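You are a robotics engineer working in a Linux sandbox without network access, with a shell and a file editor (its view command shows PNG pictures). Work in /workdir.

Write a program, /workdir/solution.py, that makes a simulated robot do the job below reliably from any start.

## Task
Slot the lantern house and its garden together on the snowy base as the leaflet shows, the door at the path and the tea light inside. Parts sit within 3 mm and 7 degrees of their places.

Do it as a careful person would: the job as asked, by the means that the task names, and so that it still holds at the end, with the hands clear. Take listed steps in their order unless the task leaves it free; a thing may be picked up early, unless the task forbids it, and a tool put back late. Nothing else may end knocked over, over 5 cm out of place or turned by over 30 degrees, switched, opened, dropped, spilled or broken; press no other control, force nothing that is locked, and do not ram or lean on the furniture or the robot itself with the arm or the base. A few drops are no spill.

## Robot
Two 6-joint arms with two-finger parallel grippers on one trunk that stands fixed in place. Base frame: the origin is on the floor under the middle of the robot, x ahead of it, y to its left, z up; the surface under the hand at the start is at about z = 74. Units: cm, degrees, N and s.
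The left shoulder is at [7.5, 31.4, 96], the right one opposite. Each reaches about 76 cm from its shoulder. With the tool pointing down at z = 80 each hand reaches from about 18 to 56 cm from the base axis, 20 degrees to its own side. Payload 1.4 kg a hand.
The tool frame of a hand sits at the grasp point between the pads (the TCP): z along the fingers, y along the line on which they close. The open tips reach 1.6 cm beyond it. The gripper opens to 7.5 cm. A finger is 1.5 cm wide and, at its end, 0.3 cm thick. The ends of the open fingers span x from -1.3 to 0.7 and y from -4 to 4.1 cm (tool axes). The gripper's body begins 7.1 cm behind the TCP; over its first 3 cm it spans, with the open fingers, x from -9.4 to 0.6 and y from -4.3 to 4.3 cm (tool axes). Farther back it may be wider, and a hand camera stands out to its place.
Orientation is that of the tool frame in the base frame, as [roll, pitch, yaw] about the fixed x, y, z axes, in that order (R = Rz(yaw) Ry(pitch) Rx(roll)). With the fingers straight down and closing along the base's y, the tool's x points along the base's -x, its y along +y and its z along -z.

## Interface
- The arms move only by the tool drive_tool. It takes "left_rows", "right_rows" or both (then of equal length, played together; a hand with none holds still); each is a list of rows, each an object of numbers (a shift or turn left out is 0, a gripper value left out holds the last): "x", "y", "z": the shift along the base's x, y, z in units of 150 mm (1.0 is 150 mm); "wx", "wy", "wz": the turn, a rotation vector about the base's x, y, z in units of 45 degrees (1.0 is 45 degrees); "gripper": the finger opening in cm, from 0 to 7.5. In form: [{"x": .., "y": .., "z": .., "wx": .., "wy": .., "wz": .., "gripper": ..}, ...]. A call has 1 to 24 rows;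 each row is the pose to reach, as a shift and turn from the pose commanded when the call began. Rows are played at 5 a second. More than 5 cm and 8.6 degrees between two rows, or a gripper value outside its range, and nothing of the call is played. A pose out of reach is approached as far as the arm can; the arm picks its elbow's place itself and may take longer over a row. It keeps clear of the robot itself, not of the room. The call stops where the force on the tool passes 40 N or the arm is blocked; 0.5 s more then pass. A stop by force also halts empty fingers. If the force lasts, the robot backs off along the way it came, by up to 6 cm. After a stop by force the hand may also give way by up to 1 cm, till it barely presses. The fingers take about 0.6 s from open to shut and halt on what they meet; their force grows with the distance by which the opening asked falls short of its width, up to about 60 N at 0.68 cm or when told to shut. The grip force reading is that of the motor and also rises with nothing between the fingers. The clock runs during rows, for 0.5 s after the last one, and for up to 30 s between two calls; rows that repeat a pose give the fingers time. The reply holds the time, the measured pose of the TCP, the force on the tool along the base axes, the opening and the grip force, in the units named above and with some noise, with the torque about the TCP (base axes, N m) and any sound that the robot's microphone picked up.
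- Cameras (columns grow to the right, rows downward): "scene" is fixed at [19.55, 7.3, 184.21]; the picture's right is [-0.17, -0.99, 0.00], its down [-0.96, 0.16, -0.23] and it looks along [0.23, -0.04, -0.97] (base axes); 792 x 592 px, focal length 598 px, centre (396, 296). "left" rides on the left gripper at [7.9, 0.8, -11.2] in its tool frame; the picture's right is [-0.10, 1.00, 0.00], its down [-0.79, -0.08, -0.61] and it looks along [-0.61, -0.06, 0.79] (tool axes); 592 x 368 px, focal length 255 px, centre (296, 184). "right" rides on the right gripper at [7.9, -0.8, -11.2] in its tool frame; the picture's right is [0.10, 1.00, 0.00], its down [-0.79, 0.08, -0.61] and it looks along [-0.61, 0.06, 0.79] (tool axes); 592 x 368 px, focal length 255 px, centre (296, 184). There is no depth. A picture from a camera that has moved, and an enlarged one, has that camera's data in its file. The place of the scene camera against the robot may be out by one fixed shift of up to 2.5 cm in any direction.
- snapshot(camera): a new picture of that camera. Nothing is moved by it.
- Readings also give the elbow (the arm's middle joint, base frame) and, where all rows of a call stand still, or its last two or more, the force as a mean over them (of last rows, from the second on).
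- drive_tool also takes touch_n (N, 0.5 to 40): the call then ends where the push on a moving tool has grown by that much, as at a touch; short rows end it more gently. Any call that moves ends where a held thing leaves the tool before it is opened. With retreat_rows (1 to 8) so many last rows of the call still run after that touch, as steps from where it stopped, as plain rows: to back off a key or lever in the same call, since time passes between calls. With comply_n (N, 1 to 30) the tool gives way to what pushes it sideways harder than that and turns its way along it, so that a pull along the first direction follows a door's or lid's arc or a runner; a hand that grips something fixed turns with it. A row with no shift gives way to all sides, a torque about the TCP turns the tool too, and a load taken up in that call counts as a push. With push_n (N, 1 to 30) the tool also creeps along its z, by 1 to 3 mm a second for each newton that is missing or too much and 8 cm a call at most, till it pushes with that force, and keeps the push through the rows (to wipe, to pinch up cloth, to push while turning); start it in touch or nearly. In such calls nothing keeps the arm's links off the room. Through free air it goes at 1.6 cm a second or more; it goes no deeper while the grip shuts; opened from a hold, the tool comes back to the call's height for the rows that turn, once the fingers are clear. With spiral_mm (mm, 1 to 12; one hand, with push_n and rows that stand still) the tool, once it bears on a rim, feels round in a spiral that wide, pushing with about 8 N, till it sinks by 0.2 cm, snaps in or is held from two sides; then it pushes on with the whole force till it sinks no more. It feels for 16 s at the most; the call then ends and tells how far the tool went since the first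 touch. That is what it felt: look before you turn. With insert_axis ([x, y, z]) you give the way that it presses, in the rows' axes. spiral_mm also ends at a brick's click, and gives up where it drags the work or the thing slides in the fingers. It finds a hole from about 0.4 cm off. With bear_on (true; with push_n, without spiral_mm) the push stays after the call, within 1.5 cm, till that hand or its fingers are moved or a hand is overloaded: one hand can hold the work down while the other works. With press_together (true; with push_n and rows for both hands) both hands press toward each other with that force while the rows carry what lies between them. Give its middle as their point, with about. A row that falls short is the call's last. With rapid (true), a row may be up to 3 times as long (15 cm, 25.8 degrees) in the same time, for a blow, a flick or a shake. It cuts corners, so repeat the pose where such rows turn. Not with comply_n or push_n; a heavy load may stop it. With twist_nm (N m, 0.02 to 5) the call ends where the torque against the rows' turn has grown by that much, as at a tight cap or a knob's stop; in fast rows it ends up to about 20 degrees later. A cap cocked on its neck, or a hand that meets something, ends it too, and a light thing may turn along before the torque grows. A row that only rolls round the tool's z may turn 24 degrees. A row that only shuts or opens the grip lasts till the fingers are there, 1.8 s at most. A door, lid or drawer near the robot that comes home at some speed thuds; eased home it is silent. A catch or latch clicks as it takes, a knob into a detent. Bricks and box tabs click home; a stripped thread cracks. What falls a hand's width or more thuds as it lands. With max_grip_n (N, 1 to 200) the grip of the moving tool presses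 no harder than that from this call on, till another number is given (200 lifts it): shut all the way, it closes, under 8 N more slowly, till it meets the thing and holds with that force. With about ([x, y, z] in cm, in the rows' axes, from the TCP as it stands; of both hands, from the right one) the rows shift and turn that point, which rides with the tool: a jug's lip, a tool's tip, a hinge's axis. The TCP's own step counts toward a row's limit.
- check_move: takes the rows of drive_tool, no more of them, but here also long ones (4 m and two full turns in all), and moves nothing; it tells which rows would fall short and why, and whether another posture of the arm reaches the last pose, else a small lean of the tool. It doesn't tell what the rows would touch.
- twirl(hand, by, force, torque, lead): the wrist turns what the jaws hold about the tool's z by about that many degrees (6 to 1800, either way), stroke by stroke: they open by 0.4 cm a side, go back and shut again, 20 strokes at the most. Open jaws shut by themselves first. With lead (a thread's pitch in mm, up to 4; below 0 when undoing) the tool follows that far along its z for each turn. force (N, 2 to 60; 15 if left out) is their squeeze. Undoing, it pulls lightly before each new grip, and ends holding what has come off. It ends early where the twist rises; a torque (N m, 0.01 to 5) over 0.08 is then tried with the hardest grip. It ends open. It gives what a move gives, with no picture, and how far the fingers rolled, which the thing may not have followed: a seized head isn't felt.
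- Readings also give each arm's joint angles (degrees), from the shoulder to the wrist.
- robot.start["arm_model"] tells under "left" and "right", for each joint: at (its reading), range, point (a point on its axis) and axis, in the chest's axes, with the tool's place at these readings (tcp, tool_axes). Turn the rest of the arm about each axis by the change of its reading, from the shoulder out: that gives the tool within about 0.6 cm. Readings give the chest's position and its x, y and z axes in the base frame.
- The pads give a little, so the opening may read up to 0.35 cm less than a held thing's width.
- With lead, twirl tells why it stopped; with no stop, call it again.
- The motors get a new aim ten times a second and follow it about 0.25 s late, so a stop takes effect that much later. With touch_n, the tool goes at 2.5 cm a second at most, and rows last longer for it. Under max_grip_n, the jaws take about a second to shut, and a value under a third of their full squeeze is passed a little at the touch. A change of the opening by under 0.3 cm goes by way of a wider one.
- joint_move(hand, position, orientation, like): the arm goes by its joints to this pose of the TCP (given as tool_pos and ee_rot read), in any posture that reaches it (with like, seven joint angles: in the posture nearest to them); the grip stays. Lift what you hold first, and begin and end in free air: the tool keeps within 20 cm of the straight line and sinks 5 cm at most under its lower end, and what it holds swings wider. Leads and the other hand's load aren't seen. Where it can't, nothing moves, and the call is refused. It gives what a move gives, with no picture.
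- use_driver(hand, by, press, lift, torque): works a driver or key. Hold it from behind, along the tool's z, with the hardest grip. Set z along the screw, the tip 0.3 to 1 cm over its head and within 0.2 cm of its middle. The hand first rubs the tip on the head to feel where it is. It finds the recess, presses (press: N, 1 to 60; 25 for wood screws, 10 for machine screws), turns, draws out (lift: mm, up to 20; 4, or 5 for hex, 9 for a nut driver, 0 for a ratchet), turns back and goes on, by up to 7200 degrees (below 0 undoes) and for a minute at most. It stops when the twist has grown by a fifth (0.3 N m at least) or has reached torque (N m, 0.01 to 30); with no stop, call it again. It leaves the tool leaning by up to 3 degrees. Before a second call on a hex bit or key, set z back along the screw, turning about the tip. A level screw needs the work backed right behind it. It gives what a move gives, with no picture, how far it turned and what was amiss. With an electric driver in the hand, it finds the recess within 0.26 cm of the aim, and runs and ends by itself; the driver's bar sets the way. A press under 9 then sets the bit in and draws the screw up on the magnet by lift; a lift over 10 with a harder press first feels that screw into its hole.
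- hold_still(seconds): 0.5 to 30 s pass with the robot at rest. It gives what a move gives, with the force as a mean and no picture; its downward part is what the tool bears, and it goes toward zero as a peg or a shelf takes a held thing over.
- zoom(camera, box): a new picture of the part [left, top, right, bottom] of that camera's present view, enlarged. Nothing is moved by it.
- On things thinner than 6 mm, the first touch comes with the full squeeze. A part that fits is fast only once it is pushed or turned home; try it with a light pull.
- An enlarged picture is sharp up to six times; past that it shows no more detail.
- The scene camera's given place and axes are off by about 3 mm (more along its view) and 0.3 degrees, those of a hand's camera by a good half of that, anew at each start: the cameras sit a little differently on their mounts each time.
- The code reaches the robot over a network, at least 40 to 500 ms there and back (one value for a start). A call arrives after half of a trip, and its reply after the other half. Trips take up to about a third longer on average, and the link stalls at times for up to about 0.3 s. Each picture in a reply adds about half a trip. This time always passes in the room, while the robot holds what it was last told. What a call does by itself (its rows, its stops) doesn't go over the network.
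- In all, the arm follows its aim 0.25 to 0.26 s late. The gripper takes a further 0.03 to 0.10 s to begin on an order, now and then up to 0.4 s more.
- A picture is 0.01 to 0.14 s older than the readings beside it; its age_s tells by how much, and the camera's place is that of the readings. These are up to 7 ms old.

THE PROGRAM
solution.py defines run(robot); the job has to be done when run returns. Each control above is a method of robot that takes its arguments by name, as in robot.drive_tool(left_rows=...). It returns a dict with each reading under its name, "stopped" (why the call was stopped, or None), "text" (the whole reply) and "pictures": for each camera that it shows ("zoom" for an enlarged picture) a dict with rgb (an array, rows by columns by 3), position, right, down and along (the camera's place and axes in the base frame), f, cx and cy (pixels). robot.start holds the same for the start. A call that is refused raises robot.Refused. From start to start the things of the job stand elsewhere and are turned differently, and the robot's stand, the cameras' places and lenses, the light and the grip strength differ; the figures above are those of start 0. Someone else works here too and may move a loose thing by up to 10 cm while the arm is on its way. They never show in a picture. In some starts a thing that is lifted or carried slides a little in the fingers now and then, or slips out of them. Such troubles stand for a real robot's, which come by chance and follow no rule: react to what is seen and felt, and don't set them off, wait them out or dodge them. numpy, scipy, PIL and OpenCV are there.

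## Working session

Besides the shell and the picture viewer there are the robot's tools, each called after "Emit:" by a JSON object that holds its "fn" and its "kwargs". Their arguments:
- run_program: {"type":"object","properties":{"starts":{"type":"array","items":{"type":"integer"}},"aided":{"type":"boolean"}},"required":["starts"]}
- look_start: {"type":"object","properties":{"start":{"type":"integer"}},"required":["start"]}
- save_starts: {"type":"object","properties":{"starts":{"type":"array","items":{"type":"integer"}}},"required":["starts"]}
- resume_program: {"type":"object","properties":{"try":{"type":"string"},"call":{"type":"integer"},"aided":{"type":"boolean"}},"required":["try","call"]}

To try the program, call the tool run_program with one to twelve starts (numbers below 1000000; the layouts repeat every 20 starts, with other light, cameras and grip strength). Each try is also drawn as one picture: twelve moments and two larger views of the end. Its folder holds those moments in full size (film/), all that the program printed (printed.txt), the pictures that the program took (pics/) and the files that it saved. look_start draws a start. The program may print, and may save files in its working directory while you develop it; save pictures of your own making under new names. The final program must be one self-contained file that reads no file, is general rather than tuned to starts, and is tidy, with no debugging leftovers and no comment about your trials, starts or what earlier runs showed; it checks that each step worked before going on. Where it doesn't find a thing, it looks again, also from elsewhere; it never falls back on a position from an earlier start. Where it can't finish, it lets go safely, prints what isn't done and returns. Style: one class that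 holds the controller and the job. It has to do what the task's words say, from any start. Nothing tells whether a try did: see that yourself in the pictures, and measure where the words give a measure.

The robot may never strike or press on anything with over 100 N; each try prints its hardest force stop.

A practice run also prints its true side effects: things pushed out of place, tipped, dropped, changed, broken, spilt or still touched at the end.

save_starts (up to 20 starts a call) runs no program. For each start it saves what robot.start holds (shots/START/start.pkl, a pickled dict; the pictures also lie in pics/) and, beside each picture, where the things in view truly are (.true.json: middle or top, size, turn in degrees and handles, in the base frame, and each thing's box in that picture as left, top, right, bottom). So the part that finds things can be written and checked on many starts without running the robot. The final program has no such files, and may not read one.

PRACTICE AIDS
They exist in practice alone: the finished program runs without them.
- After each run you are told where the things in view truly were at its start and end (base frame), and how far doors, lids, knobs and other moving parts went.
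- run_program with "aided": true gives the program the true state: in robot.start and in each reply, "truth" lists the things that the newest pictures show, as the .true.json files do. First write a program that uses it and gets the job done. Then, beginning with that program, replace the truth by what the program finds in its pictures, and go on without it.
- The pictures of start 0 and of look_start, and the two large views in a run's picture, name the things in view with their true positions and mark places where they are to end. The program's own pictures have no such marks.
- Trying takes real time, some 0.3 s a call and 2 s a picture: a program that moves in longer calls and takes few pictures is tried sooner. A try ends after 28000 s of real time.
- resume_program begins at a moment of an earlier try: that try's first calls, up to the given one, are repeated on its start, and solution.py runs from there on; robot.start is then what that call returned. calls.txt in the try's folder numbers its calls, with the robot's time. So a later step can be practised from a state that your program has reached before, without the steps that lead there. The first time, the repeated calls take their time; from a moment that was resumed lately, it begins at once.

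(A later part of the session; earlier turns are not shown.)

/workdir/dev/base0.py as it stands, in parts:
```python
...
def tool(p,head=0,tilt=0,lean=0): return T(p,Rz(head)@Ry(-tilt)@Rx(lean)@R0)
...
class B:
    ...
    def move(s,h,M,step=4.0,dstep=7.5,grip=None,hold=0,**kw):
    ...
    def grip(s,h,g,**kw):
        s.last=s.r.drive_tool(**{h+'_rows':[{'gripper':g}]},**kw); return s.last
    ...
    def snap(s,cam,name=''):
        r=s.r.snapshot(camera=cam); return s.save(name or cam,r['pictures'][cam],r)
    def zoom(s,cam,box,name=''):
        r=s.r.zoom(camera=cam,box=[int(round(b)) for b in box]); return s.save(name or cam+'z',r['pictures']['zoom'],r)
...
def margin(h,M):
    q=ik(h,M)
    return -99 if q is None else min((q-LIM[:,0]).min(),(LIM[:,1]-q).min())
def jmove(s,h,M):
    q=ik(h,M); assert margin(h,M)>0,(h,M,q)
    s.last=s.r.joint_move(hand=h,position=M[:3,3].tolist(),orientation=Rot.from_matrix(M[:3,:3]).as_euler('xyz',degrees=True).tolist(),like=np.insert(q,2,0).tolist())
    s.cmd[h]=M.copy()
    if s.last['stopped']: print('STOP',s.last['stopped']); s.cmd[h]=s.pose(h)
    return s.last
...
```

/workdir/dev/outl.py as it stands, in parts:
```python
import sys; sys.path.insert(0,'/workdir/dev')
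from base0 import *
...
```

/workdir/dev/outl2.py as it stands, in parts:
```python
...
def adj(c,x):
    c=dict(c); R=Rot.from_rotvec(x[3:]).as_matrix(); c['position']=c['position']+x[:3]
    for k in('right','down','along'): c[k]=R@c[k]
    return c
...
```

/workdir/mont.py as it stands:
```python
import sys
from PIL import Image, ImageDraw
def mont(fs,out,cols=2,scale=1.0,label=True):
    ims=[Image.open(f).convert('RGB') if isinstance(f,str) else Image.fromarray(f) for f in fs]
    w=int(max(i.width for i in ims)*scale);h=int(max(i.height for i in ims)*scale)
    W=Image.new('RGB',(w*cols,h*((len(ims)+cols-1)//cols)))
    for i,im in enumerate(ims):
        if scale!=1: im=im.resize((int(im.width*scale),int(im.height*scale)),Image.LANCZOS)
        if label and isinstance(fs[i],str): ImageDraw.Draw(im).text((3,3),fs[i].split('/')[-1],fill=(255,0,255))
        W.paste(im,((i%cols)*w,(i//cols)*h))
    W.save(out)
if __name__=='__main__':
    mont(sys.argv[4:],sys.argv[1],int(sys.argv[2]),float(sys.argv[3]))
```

View /tmp/a.png

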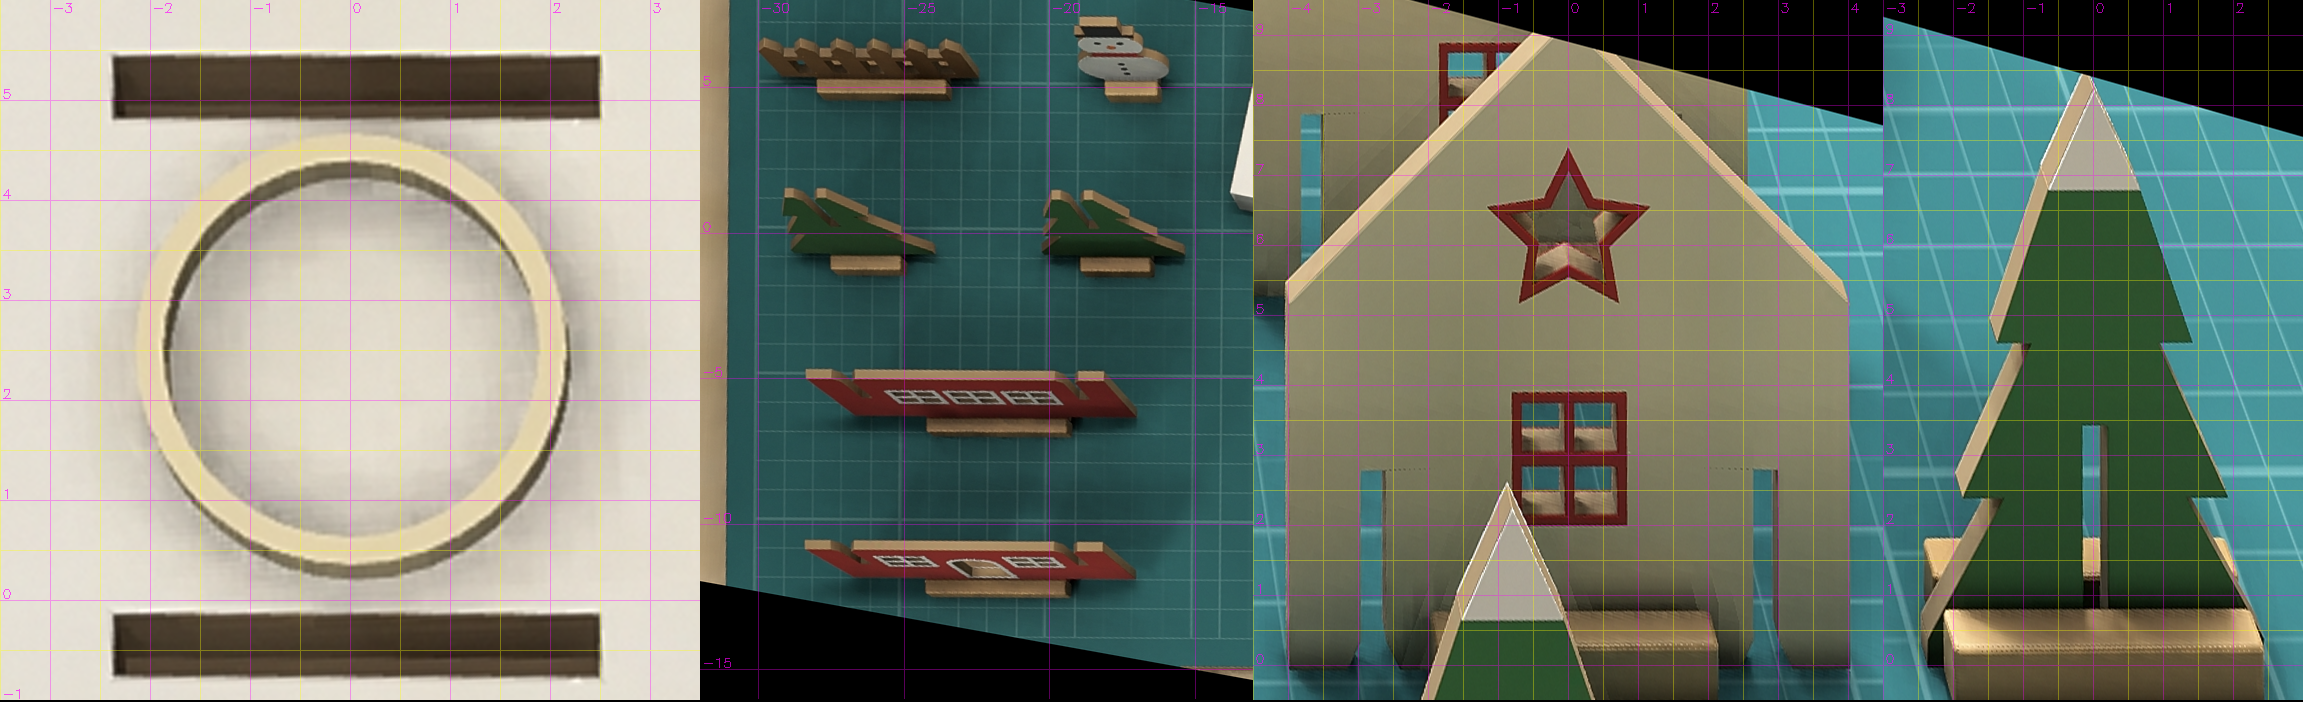

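```bash
mkdir -p /workdir/src; cd /workdir; cat > src/a_geometry.py <<'E'
"""Builds the lantern house on its snowy base, step by step as the leaflet shows.

Every part has a solid model. The models are fitted to the edges in the pictures, which gives the
places of the parts and the true place of each hand; each grasp and insertion is aimed by that.
Units: cm and degrees. Poses are 4 x 4 matrices.
"""
from types import SimpleNamespace as Record

import cv2
import numpy as np
from scipy import ndimage
from scipy.spatial import ConvexHull
from scipy.spatial.transform import Rotation

# ---------------------------------------------------------------------------------------- poses

inv = np.linalg.inv
norm = np.linalg.norm


def shift(x=0.0, y=0.0, z=0.0):
    pose = np.zeros(np.broadcast(x, y, z).shape + (4, 4)) + np.eye(4)
    pose[..., 0, 3], pose[..., 1, 3], pose[..., 2, 3] = x, y, z
    return pose


def turn(axis, degrees):
    i, j = {'x': (1, 2), 'y': (2, 0), 'z': (0, 1)}[axis]
    cos, sin = np.cos(np.radians(degrees)), np.sin(np.radians(degrees))
    pose = np.zeros(np.shape(degrees) + (4, 4)) + np.eye(4)
    pose[..., i, i], pose[..., i, j], pose[..., j, i], pose[..., j, j] = cos, -sin, sin, cos
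    return pose


def planar(x, y, z, yaw):
    return shift(x, y, z) @ turn('z', yaw)


def from_vector(vector):
    """The pose of a shift and a rotation vector."""
    vector = np.asarray(vector, float)
    pose = shift(*vector[..., :3].T)
    pose[..., :3, :3] = Rotation.from_rotvec(vector[..., 3:], degrees=True).as_matrix()
    return pose


def to_vector(pose):
    rotation = Rotation.from_matrix(pose[..., :3, :3]).as_rotvec(degrees=True)
    return np.concatenate([pose[..., :3, 3], rotation], -1)


def apply(pose, points):
    return np.asarray(points, float) @ np.swapaxes(pose[..., :3, :3], -1, -2) + pose[..., None, :3, 3]


def yaw_of(pose):
    return np.degrees(np.arctan2(pose[..., 1, 0], pose[..., 0, 0]))


def tilt_of(pose):
    return np.degrees(np.arccos(np.clip(pose[..., 2, 2], -1, 1)))


def wrap(degrees):
    return (degrees + 180) % 360 - 180


def apart(a, b):
    """Distance and angle between two poses."""
    vector = to_vector(inv(a) @ b)
    return norm(vector[..., :3], axis=-1), norm(vector[..., 3:], axis=-1)


# ------------------------------------------------------------------------------------- the arms

SIDE = {'left': 1, 'right': -1}
SHOULDER_X, SHOULDER_Y, SHOULDER_Z, SHOULDER_OUT = 6.0, 30.0, 96.0, 2.0
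UPPER_ARM, FOREARM, WRIST, STRAIGHT_ELBOW = 26.4, 25.225, 7.4, 13.78
WRIST_TO_TCP = shift(4.4, 0, 16.63)
FINGERS_DOWN = turn('y', 180)
JOINT_LOW = np.array([-148, -88, 22, -88, 2, -118])
JOINT_HIGH = np.array([173, 118, 175, 88, 178, 118])


def forward(hand, joints):
    """Tool pose for joint angles (any leading shape)."""
    side = SIDE[hand]
    swing, shoulder, elbow, pitch, lean, roll = np.moveaxis(np.asarray(joints, float), -1, 0)
    return (shift(SHOULDER_X, side * SHOULDER_Y, SHOULDER_Z) @ turn('z', -side * swing) @ shift(SHOULDER_OUT)
            @ turn('y', shoulder) @ shift(z=UPPER_ARM) @ turn('y', elbow - STRAIGHT_ELBOW) @ shift(z=FOREARM)
            @ turn('y', pitch + STRAIGHT_ELBOW - 180) @ shift(z=-WRIST) @ turn('x', side * (lean - 90))
            @ turn('z', side * roll) @ FINGERS_DOWN @ WRIST_TO_TCP)


def inverse(hand, pose):
    """Joint angles for tool poses; NaN where the arm is too short."""
    side = SIDE[hand]
    wrist = pose @ inv(WRIST_TO_TCP) @ FINGERS_DOWN
    x, y, z = np.moveaxis(wrist[..., :3, 3] - [SHOULDER_X, side * SHOULDER_Y, SHOULDER_Z], -1, 0)
    swing = np.degrees(np.arctan2(y, x))
    local = turn('z', -swing) @ wrist
    out = np.arctan2(-local[..., 0, 2], local[..., 2, 2])
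    lean = np.degrees(np.arcsin(np.clip(-local[..., 1, 2], -1, 1)))
    roll = np.degrees(np.arctan2(local[..., 1, 0], local[..., 1, 1]))
    reach, rise = np.hypot(x, y) - SHOULDER_OUT - WRIST * np.sin(out), z + WRIST * np.cos(out)
    cos = (reach ** 2 + rise ** 2 - UPPER_ARM ** 2 - FOREARM ** 2) / (2 * UPPER_ARM * FOREARM)
    bend = np.arccos(np.where(abs(cos) < 1, cos, np.nan))
    shoulder = 90 - np.degrees(np.arctan2(rise, reach)
                               + np.arctan2(FOREARM * np.sin(bend), UPPER_ARM + FOREARM * np.cos(bend)))
    elbow = STRAIGHT_ELBOW + np.degrees(bend)
    return np.stack([-side * swing, shoulder, elbow, 180 - np.degrees(out) - shoulder - elbow,
                     90 + side * lean, side * roll], -1)


def joint_margin(joints):
    return np.nan_to_num(np.minimum(joints - JOINT_LOW, JOINT_HIGH - joints), nan=-99).min(-1)


def hand_pose(x, y, z, heading=0.0, tilt=0.0):
    """A tool pose whose camera looks along the heading, with the fingers tilted that way."""
    return planar(x, y, z, heading) @ turn('y', -tilt) @ FINGERS_DOWN

E
cat > src/b_models.py <<'E'

# ----------------------------------------------------------------------------- models of things

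TABLE_Z, BOARD_Z, BASE_HEIGHT, PLY = 74.0, 74.9, 2.2, 0.3
OAK, TEAL, GRID, WHITE = (205, 170, 120), (50, 110, 112), (85, 142, 142), (235, 232, 225)
SLOT, STONE, CREAM, WOOD = (70, 55, 40), (175, 165, 150), (232, 216, 170), (205, 162, 112)
RED, GREEN, BEIGE, BROWN = (180, 50, 48), (55, 110, 58), (205, 195, 152), (115, 72, 52)
TAN, BLACK, FLAME = (160, 112, 70), (50, 50, 50), (240, 160, 50)


def solid(points, colour, rim=None, decal=False):
    """A convex piece; the faces that don't look along y have the rim's colour."""
    points = np.asarray(points, float)
    hull = ConvexHull(points)
    _, first, face = np.unique(hull.equations.round(4) + 0.0, axis=0, return_index=True, return_inverse=True)
    planes, face = hull.equations[first], face.ravel()
    edges = [np.delete(hull.simplices[i], k) for i, row in enumerate(hull.neighbors)
             for k, j in enumerate(row) if i < j and face[i] != face[j]]
    colours = np.where(abs(planes[:, 1:2]) > 0.99, colour, rim or colour)
    return Record(points=points[hull.vertices], planes=planes, edges=points[np.array(edges)],
                  colours=colours, decal=decal)


def prism(outline, axis, low, high, colour, rim=None, decal=False):
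    points = [np.insert(np.asarray(outline, float), axis, level, axis=1) for level in (low, high)]
    return solid(np.vstack(points), colour, rim, decal)


def rectangle(left, right, low, high):
    return [(left, low), (right, low), (right, high), (left, high)]


def ellipse(x, y, rx, ry, count=16):
    angles = (np.arange(count) + 0.5) * 2 * np.pi / count
    grow = 2 / (1 + np.cos(np.pi / count))
    return np.c_[x + grow * rx * np.cos(angles), y + grow * ry * np.sin(angles)]


def mirrored(outline):
    return [(-x, z) for x, z in outline]


def symmetric(outline):
    return list(outline) + mirrored(outline)


def ply(outline, colour, rim=WOOD):
    return prism(outline, 1, -PLY / 2, PLY / 2, colour, rim)


def ply_pair(outline, colour):
    return [ply(outline, colour), ply(mirrored(outline), colour)]


def tab(half, colour, rim=WOOD):
    return ply(symmetric([(half - 0.2, 0), (half, 0.25), (half, 1)]), colour, rim)


def frame(left, right, low, high, colour, width=0.15):
    """A painted border on both faces of a plate."""
    bars = [(left, left + width, low, high), (right - width, right, low, high),
            (left, right, low, low + width), (left, right, high - width, high)]
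    return [prism(rectangle(*bar), 1, -PLY / 2 - 0.005, PLY / 2 + 0.005, colour, decal=True) for bar in bars]


def paint(outline, colour):
    return prism(outline, 2, -0.01, 0.003, colour, decal=True)


def shape(solids, spacing=0.6):
    """Pieces put together, with points along their edges for clearance checks."""
    edges = np.vstack([s.edges for s in solids])
    bodies = [s for s in solids if not s.decal]
    skin = np.vstack([np.linspace(a, b, int(norm(b - a) / spacing) + 2) for s in bodies for a, b in s.edges])
    skin = skin[np.unique(np.floor(skin / (spacing / 2)), axis=0, return_index=True)[1]]

    def packed(pieces):
        return np.vstack([s.planes for s in pieces]), np.cumsum([0] + [len(s.planes) for s in pieces[:-1]])

    corners = np.vstack([s.points for s in solids])
    return Record(edges=edges, drawn=packed(solids), body=packed(bodies), skin=skin,
                  colours=np.vstack([s.colours for s in solids]), low=corners.min(0), high=corners.max(0),
                  corners=corners[ConvexHull(corners).vertices])


def wall_shape(windows):
    return shape([tab(2.4, RED), ply(rectangle(-4.8, 4.8, 1, 3.75), RED),
                  ply(symmetric([(3.42, 3.75), (3.42, 6.2), (3.22, 6.6)]), RED)]
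                 + ply_pair([(3.78, 3.75), (4.8, 3.75), (4.8, 6.6), (3.98, 6.6), (3.78, 6.2)], RED)
                 + [bar for box in windows for bar in frame(*box, WHITE)])


def gable_shape():
    return shape([ply(symmetric([(4, 2.8), (4, 5.2), (0, 9.2)]), BEIGE),
                  ply(symmetric([(2.42, 0), (2.62, 0.4), (2.62, 2.8)]), BEIGE)]
                 + ply_pair([(3.18, 0), (4, 0), (4, 2.8), (2.98, 2.8), (2.98, 0.4)], BEIGE)
                 + frame(-0.82, 0.82, 2.0, 3.9, RED, 0.12))


def tabbed_tree_shape():
    return shape([tab(1.2, GREEN), ply(symmetric([(2.4, 1), (2.4, 1.3), (1.4, 3.4)]), GREEN),
                  ply(symmetric([(1.9, 3.4), (1.5, 4.35)]), GREEN)]
                 + ply_pair([(0.18, 4.35), (1.5, 4.35), (0.97, 5.6), (0.18, 5.6)], GREEN)
                 + ply_pair([(0.18, 5.6), (1.4, 5.6), (0.67, 7.8), (0.38, 7.8), (0.18, 7.4)], GREEN))


def pointed_tree_shape():
    return shape(ply_pair([(0.38, 0), (2.4, 0), (2.4, 0.3), (1.4, 2.4), (0.18, 2.4), (0.18, 0.4)], GREEN)
                 + ply_pair([(0.18, 2.4), (1.9, 2.4), (1.48, 3.4), (0.18, 3.4)], GREEN)
                 + [ply(symmetric([(1.48, 3.4), (0.97, 4.6)]), GREEN), ply(symmetric([(1.4, 4.6), (0.67, 6.8)]), GREEN),
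                    ply(symmetric([(0.67, 6.8), (0, 8.2)]), WHITE)])


def fence_shape():
    picket = np.array(symmetric([(0.34, 1), (0.34, 3.45), (0, 3.9)]))
    return shape([tab(2.2, TAN), ply(rectangle(-3.34, 3.34, 1, 1.35), TAN), ply(rectangle(-3.34, 3.34, 2.6, 3), TAN)]
                 + [ply(picket + (x, 0), TAN) for x in np.linspace(-3, 3, 6)])


def snowman_shape():
    return shape([tab(0.9, WHITE), ply(ellipse(0, 2.05, 1.5, 1.5, 20), WHITE), ply(ellipse(0, 4.15, 1.05, 1.05), WHITE),
                  ply(rectangle(-0.95, 0.95, 5, 5.25), BLACK), ply(rectangle(-0.6, 0.6, 5.25, 6.4), BLACK),
                  prism(symmetric([(0.75, 3.15), (0.7, 3.52)]), 1, -0.155, 0.155, RED, decal=True)])


def light_shape():
    flame = [(x, y, 2.45) for x, y in ellipse(0, 0, 0.38, 0.38, 8)] + [(0, 0, 3.4), (0, 0, 1.5)]
    return shape([prism(ellipse(0, 0, 1.8, 1.8, 24), 2, 0, 1.6, WHITE), solid(flame, FLAME)])


ROOF_INSIDE, ROOF_RIDGE, ROOF_TOP, CHIMNEY_X = 4.6, 4.9, 6.9, 2.1


def roof_shape():
    """Its origin lies on the table when it stands on its eaves; x runs along the ridge."""
    half = (ROOF_RIDGE - ROOF_INSIDE) / 2
    solids = []
    for s in (1, -1):
        def snow(x, y, s=s):
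            return [(x, s * y, ROOF_RIDGE - y + rise) for rise in (-0.01, 0.005)]

        solids.append(prism([(0, ROOF_INSIDE), (0, ROOF_RIDGE), (s * (ROOF_INSIDE + half), half), (s * ROOF_INSIDE, 0)],
                            0, -4.7, 4.7, BROWN))
        solids.append(solid(snow(-4.7, 0) + snow(4.7, 0) + snow(-4.7, 1.35) + snow(4.7, 1.35), WHITE, decal=True))
        for x in np.linspace(-4.7, 4.7, 7):
            left, right = max(x - 0.72, -4.7), min(x + 0.72, 4.7)
            solids.append(solid(snow(left, 1.35) + snow(right, 1.35) + snow(x, 2.2), WHITE, decal=True))
    for left, right in ((-4.3, 0.9), (3.1, 4.4)):
        solids.append(ply([(left, 4.7), (right, 4.7), (right, 6.3), (right - 0.5, 6.8), (left + 0.5, 6.8), (left, 6.3)],
                          WHITE, WHITE))
    return shape(solids)


def chimney_shape():
    legs = [prism([(s * 1.2, 0), (s * 1.2, 3.7), (0, 3.7), (0, 1.2)], 0, -1, 1, RED) for s in (1, -1)]
    return shape(legs + [prism(rectangle(-1.1, 1.1, -1.3, 1.3), 2, 3.7, 4, WHITE)])


RING_Y = 2.5
SLOTS = {'door wall': (0, -0.3, 4.88), 'window wall': (0, 5.3, 4.88), 'left': (-8.3, 3.5, 2.48),
         'right': (8.3, -1.2, 2.48), 'snowman': (3, -5.6, 1.88), 'fence': (-5.2, -5.8, 4.48)}


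def base_shape():
    """Its origin lies in the middle of its top; the path leads toward -y."""
    outer, inner = ellipse(0, RING_Y, 2.15, 2.15, 20), ellipse(0, RING_Y, 1.88, 1.88, 20)
    stones = [(0, -1.7), (-0.4, -3.1), (0.1, -4.5), (-0.3, -5.9), (0.1, -7.2)]
    return shape([prism(rectangle(-11, 11, -8, 8), 2, -BASE_HEIGHT, 0, WHITE)]
                 + [paint(rectangle(x - size / 2, x + size / 2, y - 0.32, y + 0.32), SLOT) for x, y, size in SLOTS.values()]
                 + [paint(ellipse(x, y, 0.64, 0.47, 10), STONE) for x, y in stones]
                 + [prism([outer[i - 1], outer[i], inner[i], inner[i - 1]], 2, 0, 0.5, CREAM) for i in range(20)], 1.0)


# Where each flat part stands on the board (x, y, yaw), and the length of its rack.
RACKS = {'door wall': (-12, 21.5, -90, 4.8), 'window wall': (-6.5, 21.5, -90, 4.8),
         'first gable': (-9, -16.5, 0, 4.0), 'second gable': (-9, -21.7, 0, 4.0),
         'first tabbed half': (-1, 17.5, -90, 2.4), 'second tabbed half': (-1, 26, -90, 2.4),
         'first pointed half': (-2.5, -27.2, 0, 4.4), 'second pointed half': (-11, -27.2, 0, 4.4),
         'snowman': (5, 17, -90, 1.8), 'fence': (5, 25.5, -90, 4.4)}


def board_shape():
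    """Its origin lies in the middle of its top; y runs along its length, to the robot's left."""
    solids = [prism(rectangle(-15, 15, -31, 31), 2, -0.1, 0, TEAL),
              prism(rectangle(-15, 15, -31, 31), 2, TABLE_Z - BOARD_Z, -0.1, TAN)]
    solids += [paint(rectangle(x - 0.05, x + 0.05, -30, 30), GRID) for x in range(-10, 11, 5)]
    solids += [paint(rectangle(-14, 14, y - 0.05, y + 0.05), GRID) for y in range(-25, 26, 5)]
    for x, y, yaw, length in RACKS.values():
        for s in (1, -1):
            outline = [(u, s * v, 0) for u, v in rectangle(-length / 2, length / 2, 0.2, 0.7)]
            solids.append(prism(apply(planar(x, y, 0, yaw), outline)[:, :2], 2, 0, 0.7, WOOD))
    return shape(solids, 5.0)


def leaflet_shape():
    """Its origin lies in the middle of its foot; it leans toward +x."""
    return shape([prism([(0, 0), (18.6, 26.3), (18.9, 26.1), (0.4, 0)], 1, -21, 21, WHITE)], 5.0)


def finger_shape(side):
    """In the tool's axes, with the pad at y = 0."""
    def block(levels):
        return solid([(x, side * y, z) for z, front, back, thick in levels for x in (front, back) for y in (0, thick)], BLACK)

    return shape([block([(1.6, 0.5, -0.5, 0.15), (1.4, 0.62, -0.7, 0.25), (-2.0, 0.62, -3.7, 1.2)]),
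                  block([(-2.0, 0.62, -3.7, 1.2), (-4.4, 0.62, -6.5, 2.3)]),
                  block([(-4.4, 0.62, -6.5, 2.3), (-5.3, 0.62, -10.0, 2.4), (-6.5, 0.62, -10.0, 2.4)])])


def hand_shape():
    return shape([prism(rectangle(-9.6, 0.7, -4.6, 4.6), 2, -9.3, -6.3, BLACK),
                  prism(ellipse(-4.4, 0, 3.0, 3.0, 8), 2, -20, -9.3, BLACK)], 1.2)

E
cat > src/c_vision.py <<'E'

# --------------------------------------------------------------------------------------- vision

OPPONENT = np.array([[0.2, 0.2, 0.2], [1, -1, 0], [-0.35, -0.35, 0.7]], np.float32).T


def thing(name, model=None, pose=None, parent=None):
    """A frame in the world, with or without a shape. Its pose counts from its parent."""
    pose = np.eye(4) if pose is None else pose
    return Record(name=name, shape=model, pose=pose, parent=parent)


def world(item):
    return item.pose if item.parent is None else world(item.parent) @ item.pose


def rides_on(item, carrier):
    return item is carrier or (item.parent is not None and rides_on(item.parent, carrier))


def camera_pose(picture):
    pose = shift(*picture['position'])
    axes = np.array([picture['right'], picture['down'], picture['along']], float).T
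    pose[:3, :3] = Rotation.from_matrix(axes).as_matrix()
    return pose


def make_view(picture, camera):
    rgb = np.asarray(picture['rgb'], np.float32)
    return Record(camera=camera, f=picture['f'], centre=np.array([picture['cx'], picture['cy']], float), rgb=rgb,
                  size=np.array(rgb.shape[1::-1]), image=cv2.GaussianBlur(rgb @ OPPONENT, (0, 0), 0.7), slopes={})


def to_pixels(view, points):
    """Points in the camera's axes as pixels."""
    return view.centre + view.f * points[..., :2] / np.maximum(points[..., 2:], 0.5)


def project(view, points):
    return to_pixels(view, apply(inv(world(view.camera)), points))


def rays(view, pixels):
    """Directions in the camera's axes, of depth 1."""
    return np.concatenate([(pixels - view.centre) / view.f, np.ones(pixels.shape[:-1] + (1,))], -1)


def on_level(view, pixels, z):
    """Where the pixels' rays meet a horizontal plane."""
    pose = world(view.camera)
    directions = rays(view, np.asarray(pixels, float)) @ pose[:3, :3].T
    return pose[:3, 3] + directions * (z - pose[2, 3]) / np.minimum(directions[..., 2:], -1e-3)


def cast(view, things, pixels):
    """Depth, thing and shaded colour that the model shows at these pixels."""
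    directions, camera = rays(view, pixels), world(view.camera)
    depth, owner = np.full(len(pixels), np.inf), np.full(len(pixels), -1)
    colour = np.tile(np.array(OAK, float), (len(pixels), 1))
    for index, item in enumerate(things):
        pose = world(item)
        local = inv(pose) @ camera
        origin, ways = local[:3, 3], directions @ local[:3, :3].T + 1e-9
        box = (np.stack([item.shape.low, item.shape.high])[:, None] - origin) / ways
        near = np.flatnonzero(np.maximum(box.min(0).max(1), 0) <= np.minimum(box.max(0).min(1), depth))
        if not len(near):
            continue
        planes, starts = item.shape.drawn
        slope = (planes[:, :3] @ ways[near].T).astype(np.float32)
        reach = -(planes[:, :3] @ origin + planes[:, 3])[:, None].astype(np.float32) / np.where(slope == 0, 1e-9, slope)
        entry = np.where(slope < 0, reach, -np.inf)
        enter = np.maximum.reduceat(entry, starts)
        leave = np.minimum.reduceat(np.where(slope < 0, np.inf, reach), starts)
        enter = np.where((enter < leave) & (enter > 0.5), enter, np.inf)
        piece, first = enter.argmin(0), enter.min(0)
        hit = first < depth[near]
        of_piece = np.repeat(np.arange(len(starts)), np.diff(np.r_[starts, len(planes)]))
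        face = np.where(of_piece[:, None] == piece[hit], entry[:, hit], -np.inf).argmax(0)
        shade = 0.7 + 0.3 * (planes[face, :3] @ pose[2, :3])
        depth[near[hit]], owner[near[hit]] = first[hit], index
        colour[near[hit]] = item.shape.colours[face] * shade[:, None]
    return depth, owner, colour


def edge_samples(view, things, wanted, spacing=7.0):
    """Points on the wanted things' visible edges, with the change of colour to expect across them."""
    camera, found = inv(world(view.camera)), []
    for index, item in enumerate(things):
        if not any(item is w for w in wanted):
            continue
        pose = camera @ world(item)
        ends = item.shape.edges
        pieces = np.ceil(norm(ends[:, 1] - ends[:, 0], axis=1) / 3).astype(int)
        edge = np.repeat(np.arange(len(ends)), pieces)
        rank = np.arange(len(edge)) - np.repeat(np.cumsum(pieces) - pieces, pieces)
        span = (ends[edge, 1] - ends[edge, 0]) / pieces[edge, None]
        start = ends[edge, 0] + span * rank[:, None]
        a, b = apply(pose, start), apply(pose, start + span)
        line = to_pixels(view, b) - to_pixels(view, a)
        length = norm(line, axis=1)
        count = np.where((np.minimum(a[:, 2], b[:, 2]) > 3) & (length > 2.5), np.ceil(length / spacing), 0).astype(int)
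        edge = np.repeat(np.arange(len(start)), count)
        along = (np.arange(len(edge)) - np.repeat(np.cumsum(count) - count, count) + 0.5) / count[edge]
        points = start[edge] + span[edge] * along[:, None]
        seen = apply(pose, points)
        pixels = to_pixels(view, seen)
        keep = ((pixels > 3) & (pixels < view.size - 3)).all(1)
        normal = line[edge, ::-1] * (1, -1) / length[edge, None]
        weight = np.minimum(length[edge] / count[edge] / spacing, 1)
        found.append(np.c_[np.full(len(edge), index), points, pixels, normal, seen[:, 2], weight][keep])
    rows = np.vstack(found) if found else np.zeros((0, 10))
    cell = np.c_[rows[:, 0], np.floor(rows[:, 4:6] / 1.5), np.round(abs(rows[:, 6]) * 4), np.floor(rows[:, 8] * 2)]
    rows = rows[np.unique(cell, axis=0, return_index=True)[1]]
    rows = rows[cast(view, things, rows[:, 4:6])[0] > rows[:, 8] - 0.06]
    beside = rows[:, 4:6] + np.array([-1.3, -0.4, 0.4, 1.3])[:, None, None] * rows[:, 6:8]
    depth, owner, colour = (a.reshape((4, len(rows)) + a.shape[1:]) for a in cast(view, things, beside.reshape(-1, 2)))
    contrast = (colour[2] + colour[3] - colour[0] - colour[1]) / 2 @ OPPONENT
    masked = ((owner != rows[:, 0]) & (depth < rows[:, 8] - 0.5)).any(0)
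    keep = (norm(contrast, axis=1) > 9) & (owner == rows[:, 0]).any(0) & ~masked
    rows = rows[keep]
    return Record(owner=rows[:, 0].astype(int), points=rows[:, 1:4], pixels=rows[:, 4:6], normal=rows[:, 6:8],
                  depth=rows[:, 8], weight=rows[:, 9], contrast=contrast[keep])


def sample_image(image, pixels):
    flat = (pixels.reshape(-1, pixels.shape[-2], 2) - 0.5).astype(np.float32)
    values = cv2.remap(image, flat[..., 0], flat[..., 1], cv2.INTER_LINEAR, borderMode=cv2.BORDER_REPLICATE)
    return values.reshape(pixels.shape[:-1] + (-1,))


def likeness(change, contrast):
    """From 0 to 1: how well a change of colour across an edge agrees with the expected one."""
    size = norm(contrast, axis=-1)
    along = np.maximum((change * contrast).sum(-1) / size, 0)
    return along / (along + 0.25 * size + 3) * (along / (norm(change, axis=-1) + 1e-3)) ** 2


def edge_peaks(view, samples, reach):
    """The likeliest edges across each sample: their offsets in pixels and their merits."""
    steps = np.arange(-reach - 2, reach + 3.0)
    line = samples.pixels[:, None] + steps[:, None] * samples.normal[:, None]
    tangent = samples.normal[:, None, ::-1] * (1, -1)
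    profile = sum(sample_image(view.image, line + k * tangent) for k in (-1.5, 0, 1.5)) / 3
    change = (profile[:, 2:] - profile[:, :-2]) * 1.5
    strength = (change * samples.contrast[:, None]).sum(-1)
    before, here, after = strength[:, :-2], strength[:, 1:-1], strength[:, 2:]
    merit = likeness(change[:, 1:-1], samples.contrast[:, None]) * ((here >= before) & (here > after))
    offset = steps[2:-2] + np.clip(0.5 * (before - after) / np.minimum(before - 2 * here + after, -1e-6), -0.5, 0.5)
    best = np.argsort(-merit, axis=1)[:, :4]
    return np.take_along_axis(offset, best, 1), np.take_along_axis(merit, best, 1)


def placed(things, samples):
    poses = np.array([world(item) for item in things])[samples.owner]
    return np.einsum('nij,nj->ni', poses[:, :3, :3], samples.points) + poses[:, :3, 3]


def carried(view, things, samples, item):
    """For each sample: 1 if it moves with the frame, -1 if the camera does, 0 if both or neither."""
    riders = np.array([rides_on(other, item) for other in things], float)
    return riders[samples.owner] - rides_on(view.camera, item)


def linearised(view, things, samples, frames):
    """How far each sample has moved across its edge, and the derivative by the frames' poses."""
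    points, camera = placed(things, samples), world(view.camera)
    seen = apply(inv(camera), points)
    moved = ((to_pixels(view, seen) - samples.pixels) * samples.normal).sum(1)
    pull = np.c_[samples.normal, -(samples.normal * seen[:, :2]).sum(1) / seen[:, 2]] * (view.f / seen[:, 2:])
    columns = []
    for item in frames:
        pose = world(item)
        way = pull @ camera[:3, :3].T @ pose[:3, :3]
        lever = np.radians(np.cross(apply(inv(pose), points), way))
        columns.append(np.c_[way, lever] * carried(view, things, samples, item)[:, None])
    return moved, np.hstack(columns)


def refine(views, things, wanted, free, reaches=(10, 4)):
    """Fits poses to the edges. free lists (frame, expected pose, six standard deviations in its own axes).
    Returns, by name, the share of each thing's edges that agree and their amount; and the covariance."""
    frames = [item for item, _, _ in free]
    stiffness = 1 / np.maximum(np.concatenate([spread for _, _, spread in free]), 1e-3) ** 2
    normal = np.diag(stiffness)
    agree, total = np.zeros(len(things)), np.zeros(len(things))
    for reach in reaches:
        sets = [(view, edge_samples(view, things, wanted)) for view in views]
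        sets = [(view, samples, *edge_peaks(view, samples, reach)) for view, samples in sets if len(samples.owner)]
        for width in np.r_[np.geomspace(reach * 0.6, 1.0, 7), 1.0]:
            normal = np.diag(stiffness)
            gradient = -stiffness * np.concatenate([to_vector(inv(mean) @ item.pose) for item, mean, _ in free])
            agree, total = np.zeros(len(things)), np.zeros(len(things))
            for view, samples, offsets, merits in sets:
                moved, jacobian = linearised(view, things, samples, frames)
                noise = np.hypot(0.7, 0.012 * view.f / samples.depth)
                loose = np.sqrt(jacobian ** 2 @ (1 / stiffness))
                scale = np.hypot(noise, np.minimum(width, 2 * loose))[:, None]
                miss = offsets - moved[:, None]
                votes = merits ** 2 / (1 + (miss / scale) ** 2 / 2) ** 2
                best = votes.argmax(1)[:, None]
                miss, vote, merit = (np.take_along_axis(a, best, 1)[:, 0] for a in (miss, votes, merits))
                weight = vote * samples.weight / noise ** 2
                normal = normal + jacobian.T @ (jacobian * weight[:, None])
                gradient += jacobian.T @ (weight * miss)
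                good = (merit > 0.25) & (abs(miss) < 1 + noise)
                agree += np.bincount(samples.owner, samples.weight * good, len(things))
                total += np.bincount(samples.owner, samples.weight, len(things))
            for item, step in zip(frames, np.linalg.solve(normal, gradient).reshape(-1, 6)):
                item.pose = item.pose @ from_vector(step)
    return {item.name: (agree[i] / max(total[i], 1e-6), total[i]) for i, item in enumerate(things)}, inv(normal)


def slopes(view, blur):
    if blur not in view.slopes:
        smooth = cv2.GaussianBlur(view.image, (0, 0), blur)
        view.slopes[blur] = [np.ascontiguousarray(g * 2.5 * blur, np.float32) for g in np.gradient(smooth, axis=(1, 0))]
    return view.slopes[blur]


def search(view, things, wanted, item, spread, count=500):
    """Moves one frame, within the spread, to where the edges agree best. Returns their mean likeness."""
    samples = edge_samples(view, things, wanted)
    sign = carried(view, things, samples, item)
    random = np.random.default_rng(0)
    chosen = random.permutation(np.flatnonzero(sign))
    chosen = chosen[np.argsort(-samples.weight[chosen] * random.uniform(0.2, 1, len(chosen)))[:240]]
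    if len(chosen) < 6:
        return 0.0
    pose, spread = world(item), np.asarray(spread, float)
    points, to_camera = apply(inv(pose), placed(things, samples)[chosen]), inv(world(view.camera)) @ pose
    normal, contrast = samples.normal[chosen].astype(np.float32), samples.contrast[chosen].astype(np.float32)
    jacobian = linearised(view, things, samples, [item])[1][chosen] * spread
    stretch, axes = np.linalg.eigh(jacobian.T @ jacobian / len(chosen))
    stretch = np.sqrt(np.maximum(stretch, 1e-9))
    width, best = stretch.max(), np.zeros((1, 6))
    while True:
        steps = random.normal(size=(count, 6)) * np.minimum(1, width / stretch) @ axes.T
        steps[:len(best)] = 0
        tries = best[np.arange(count) % len(best)] + steps
        moves = from_vector(tries * spread)
        pixels = to_pixels(view, apply(to_camera @ (moves if sign[chosen[0]] > 0 else inv(moves)), points))
        across, down = slopes(view, 2.0 ** int(np.clip(np.log2(width / 2), 0, 3)))
        change = sample_image(across, pixels) * normal[:, :1] + sample_image(down, pixels) * normal[:, 1:]
        inside = ((pixels > 0) & (pixels < view.size)).all(-1)
        merit = np.where(inside, likeness(change, contrast), 0.12).mean(1) - 0.002 * (tries ** 2).sum(1)
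        best = tries[np.argsort(-merit)[:12]]
        if width < 2.5:
            item.pose = item.pose @ from_vector(best[0] * spread)
            return merit.max()
        width /= 1.8

E
cat > dev/vis.py <<'E'
import sys,glob,json,pickle,time
sys.path.insert(0,'/workdir')
for f in ('a_geometry','b_models','c_vision'): exec(open(f'/workdir/src/{f}.py').read())
from PIL import Image
from mont import mont
np.set_printoptions(precision=2,suppress=True,linewidth=200)
def load(f):
    if f.endswith('.pkl'): return pickle.load(open(f,'rb'))
    c=json.load(open(f+'.json')); c['rgb']=np.array(Image.open(f+'.png').convert('RGB')); return c
def overlay(view,things,wanted=None,k=1,crop=None,spacing=4):
    s=edge_samples(view,things,wanted or things,spacing)
    im=np.clip(view.rgb,0,255).astype(np.uint8)
    im=cv2.resize(im,None,fx=k,fy=k,interpolation=cv2.INTER_CUBIC)
    if len(s.owner):
        off,mer=edge_peaks(view,s,4); good=((mer>0.25)&(abs(off)<1+np.hypot(.7,.012*view.f/s.depth)[:,None])).any(1)
        for p,g in zip(s.pixels,good):
            cv2.circle(im,tuple(int(v) for v in np.round((p*k-0.5)*16)),14,(0,255,0) if g else (255,0,255),-1,cv2.LINE_AA,4)
    if crop: im=im[crop[1]*k:crop[3]*k,crop[0]*k:crop[2]*k]
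    return im
def render(view,things):
    w,h=view.size; px=np.stack(np.meshgrid(np.arange(w)+.5,np.arange(h)+.5),-1).reshape(-1,2)
    return np.vstack([cast(view,things,p)[2] for p in np.array_split(px,20)]).reshape(h,w,3).astype(np.uint8)
SH={'door wall':wall_shape([(-2.95,-1.26,3.43,5.37),(1.26,2.95,3.43,5.37),(-.87,.87,1.13,4.6)]),'window wall':wall_shape([(x-.845,x+.845,3.0,4.94) for x in(-1.9,0,1.9)]),'gable':gable_shape(),'tabbed':tabbed_tree_shape(),'pointed':pointed_tree_shape(),'fence':fence_shape(),'snowman':snowman_shape(),'light':light_shape(),'roof':roof_shape(),'chimney':chimney_shape(),'base':base_shape(),'board':board_shape(),'leaflet':leaflet_shape()}
def scene_from_truth(s):
    tr=json.load(open(f'/workdir/shots/{s}/pics/000_scene.true.json'))['things']; g=lambda n:[t for t in tr if n in t['name']][0]
    d=g('door'); ga=g('gable'); v=np.array(d['centre'][:2])-ga['centre'][:2]; yaw=np.degrees(np.arctan2(v[1],v[0])-np.arctan2(38,-3))
    c=np.array(d['centre'][:2])-apply(turn('z',yaw),[(-12,21.5,0)])[0,:2]
    T={}; T['board']=thing('board',SH['board'],planar(*c,BOARD_Z,yaw))
    for n,(x,y,a,l) in RACKS.items():
        T[n]=thing(n,SH[[k for k in SH if k in n][0]],planar(x,y,0,a),T['board'])
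    b=g('base'); T['base']=thing('base',SH['base'],planar(*b['centre'][:2],BOARD_Z+BASE_HEIGHT,b['yaw']))
    for n in('light','roof','chimney'):
        b=g(n); T[n]=thing(n,SH[n],planar(*b['centre'],b['yaw'])@turn('x',90 if b['tilt']>80 else 0)@shift(z=-b['size'][2]/2))
    return T
E
python3 - <<'E'
import sys; sys.path.insert(0,'/workdir/dev')
from vis import *
T=scene_from_truth(16); th=list(T.values())
fs=['runs/005_start16/006_base.pkl','runs/005_start16/002_gable.pkl','runs/005_start16/005_pointed.pkl','runs/005_start16/000_battery.pkl','runs/005_start16/003_chimney.pkl','runs/004_start16/003_folded.pkl']
ps=[load(f) for f in fs]; cam=thing('cam',None,camera_pose(ps[0])); vs=[make_view(p,cam) for p in ps]
p0=cam.pose.copy(); t=time.time()
print(search(vs[0],th,th,cam,[1.2,1.2,1.2,.3,.3,.3]),time.time()-t)
fixed=[x for x in th if x.name not in('roof','light','chimney')]
r,_=refine(vs,th,fixed,[(cam,p0,[1.5,1.5,1.5,.4,.4,.4]),(T['base'],T['base'].pose,[.3,.3,0,0,0,1])],(12,6,4)); print(time.time()-t)
print(to_vector(inv(p0)@cam.pose),{k:np.round(v,2).tolist() for k,v in r.items()})
for n,v,sp in(('light',3,[.3,.3,0,0,0,0]),('chimney',4,[.3,.3,0,0,0,3]),('roof',5,[.3,.3,.3,5,5,3])):
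    print(search(vs[v],th,[T[n]],T[n],sp),refine([vs[v]],th,[T[n]],[(T[n],T[n].pose,sp)])[0][n],to_vector(T[n].pose))
mont([overlay(v,th) for v in vs],'/tmp/a.png',2)
E
```

```text
0.26627433397638345 0.9463860988616943
5.203726053237915
[ 0.43  1.64 -0.19 -0.05  0.27 -0.28] {'board': [0.79, 5407.22], 'door wall': [0.38, 46.28], 'window wall': [0.08, 21.73], 'first gable': [0.73, 312.82], 'second gable': [0.79, 640.03], 'first tabbed half': [0.74, 24.25], 'second tabbed half': [0.0, 0.0], 'first pointed half': [0.8, 423.65], 'second pointed half': [0.78, 253.92], 'snowman': [0.61, 190.71], 'fence': [0.67, 91.08], 'base': [0.85, 811.19], 'light': [0.0, 0.0], 'roof': [0.0, 0.0], 'chimney': [0.0, 0.0]}
0.4390334907727042 (np.float64(0.6809044379854312), np.float64(129.99657876729717)) [  57.09   26.82   74.9     0.      0.   -151.  ]
0.5285245776176453 (np.float64(0.8593163223233345), np.float64(154.48253127633265)) [ 58.39   4.99  74.9    0.     0.   -78.52]
0.31729131325570553 (np.float64(0.44422243354277074), np.float64(832.841335353207)) [  56.1   -24.25   74.59   -1.64    8.29 -158.22]
```

View /tmp/a.png

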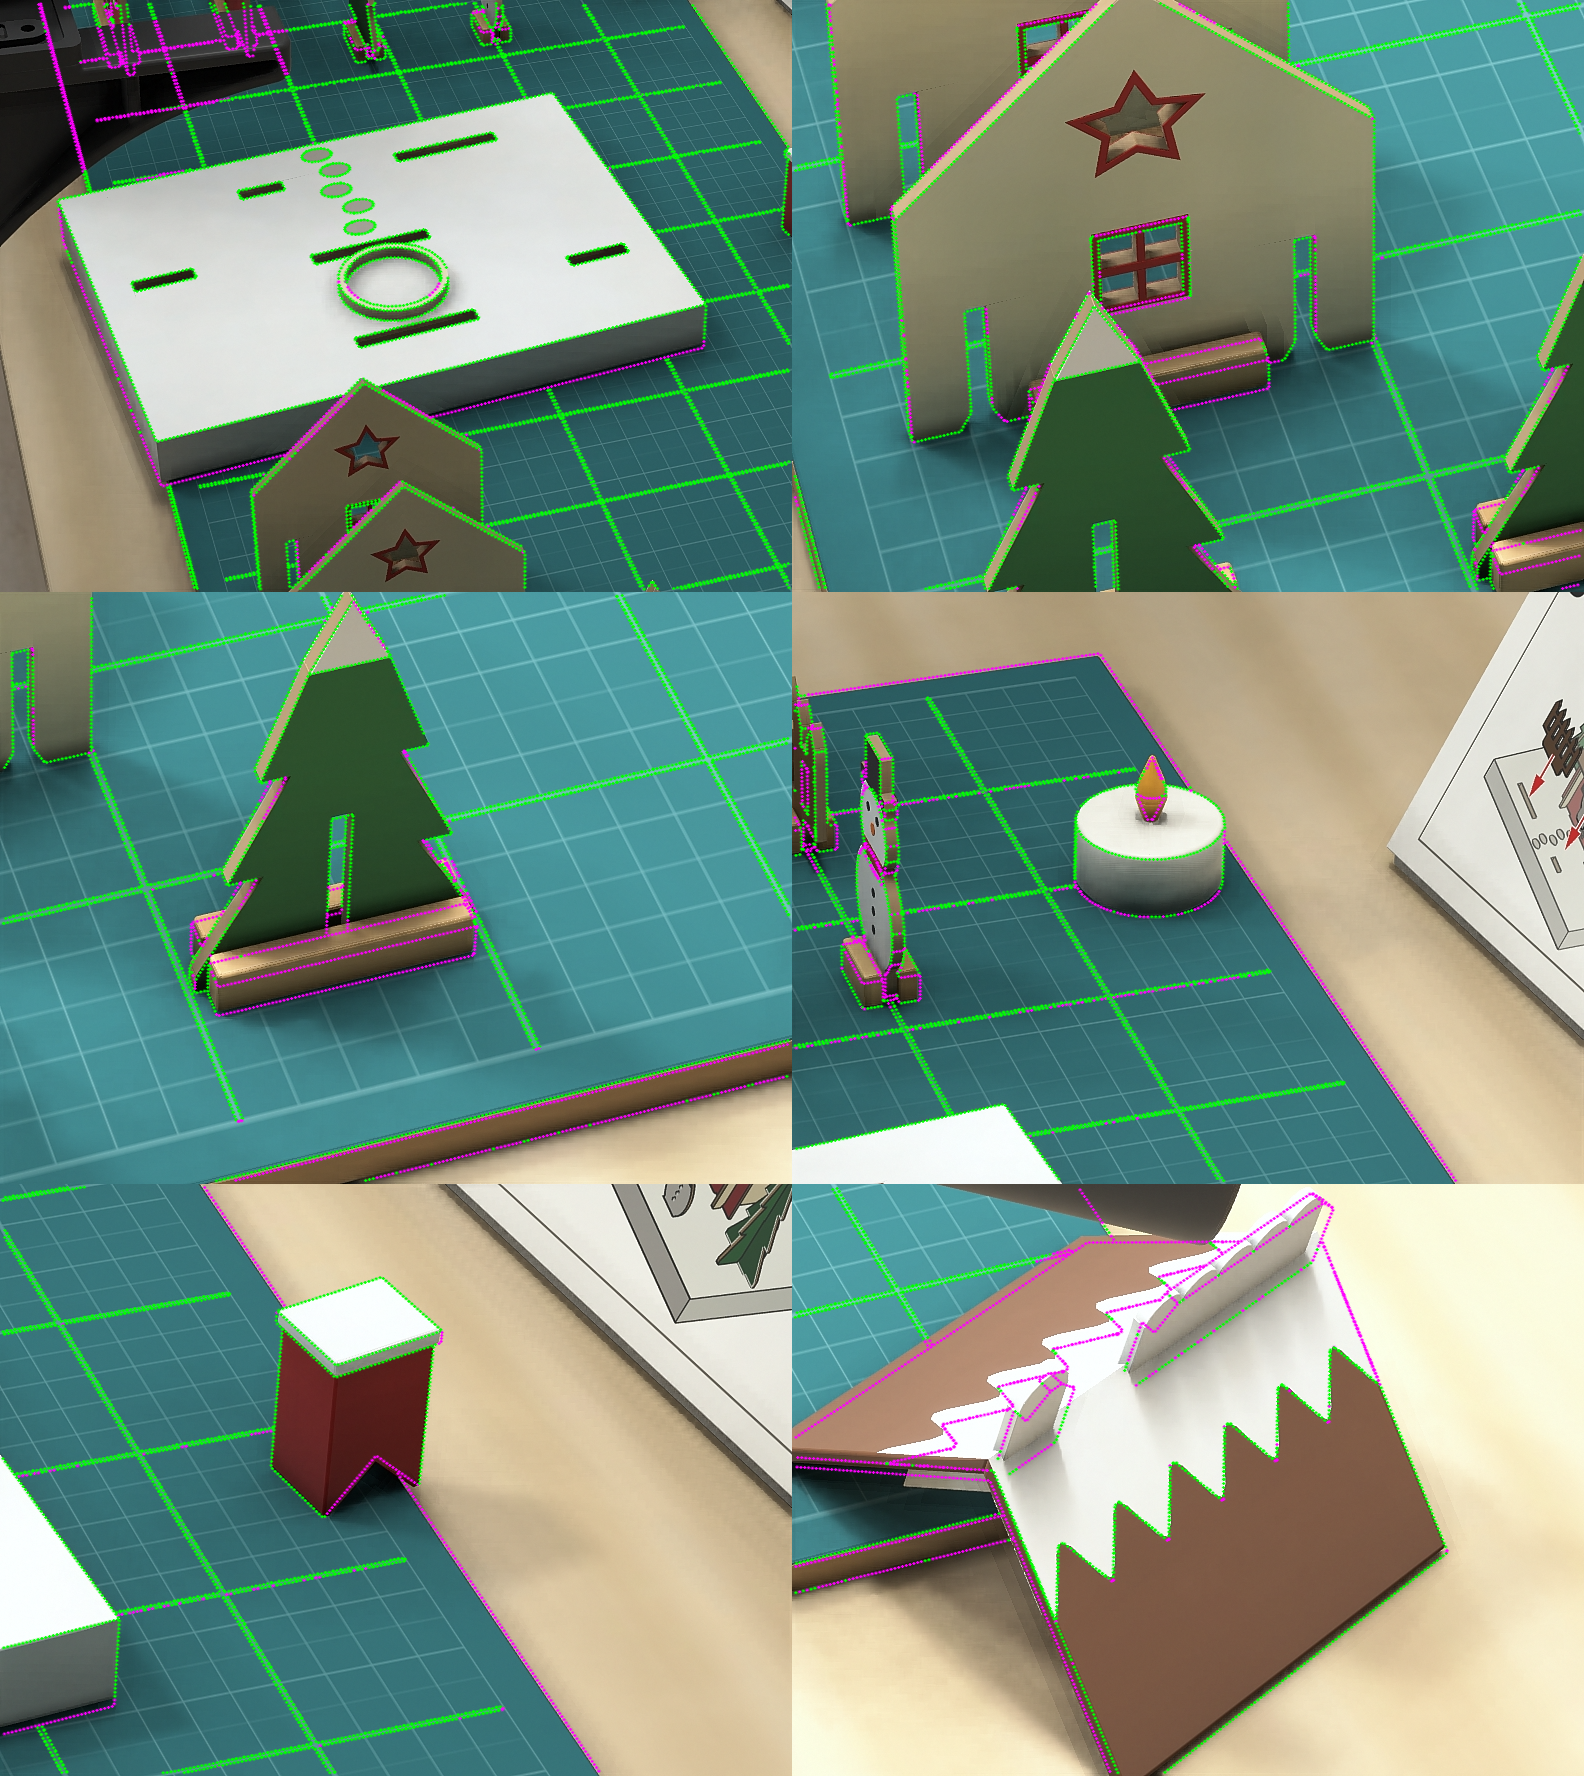

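```bash
cd /workdir; cat > solution.py <<'E'
import sys; sys.path.insert(0,'/workdir/dev')
from base0 import *
def run(robot):
    t0=time.time()
    b=B(robot); tr=robot.start['truth']; rng=np.random.default_rng(1)
    d=[t for t in tr if t['name']=='door wall'][0]['centre']; c=np.array([d[0]+12,d[1]-21.5])
    park={'left':tool([24,48,99],0),'right':tool([24,-48,99],0)}
    for h in park: b.jmove(h,park[h])
    b.snap('scene')
    for h,s in SIDE.items():
        b.grip(h,2.0)
        k=0
        while k<12:
            M=tool([c[0]+rng.uniform(-12,8),c[1]+s*rng.uniform(-10,27),rng.uniform(89,92)],rng.uniform(-120,120),rng.uniform(0,25))
            if margin(h,M)<6 or (M@[7.9,0,-11.2,1])[0]<22: continue
            up=b.cmd[h].copy()
            b.jmove(h,M); b.snap(h,h+'_pose'); k+=1
            if k in(4,):
                for v in [(0.1,0,0)]*3+[(-0.1,0,0)]*3+[(0,0.1,0)]*3+[(0,-0.1,0)]*3+[(0,0,0.1)]*2+[(0,0,-0.1)]*3:
                    M=M.copy(); M[:3,3]+=v; b.move(h,M); b.snap(h,h+'_step')
        for g in (0,0.3,4,7.5):
            b.grip(h,g); b.zoom(h,[296-111,112,296+111,250],h+'_fing')
        b.jmove(h,park[h])
    print('real',t0,time.time()-t0)
E
```

```text
(no output)
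```

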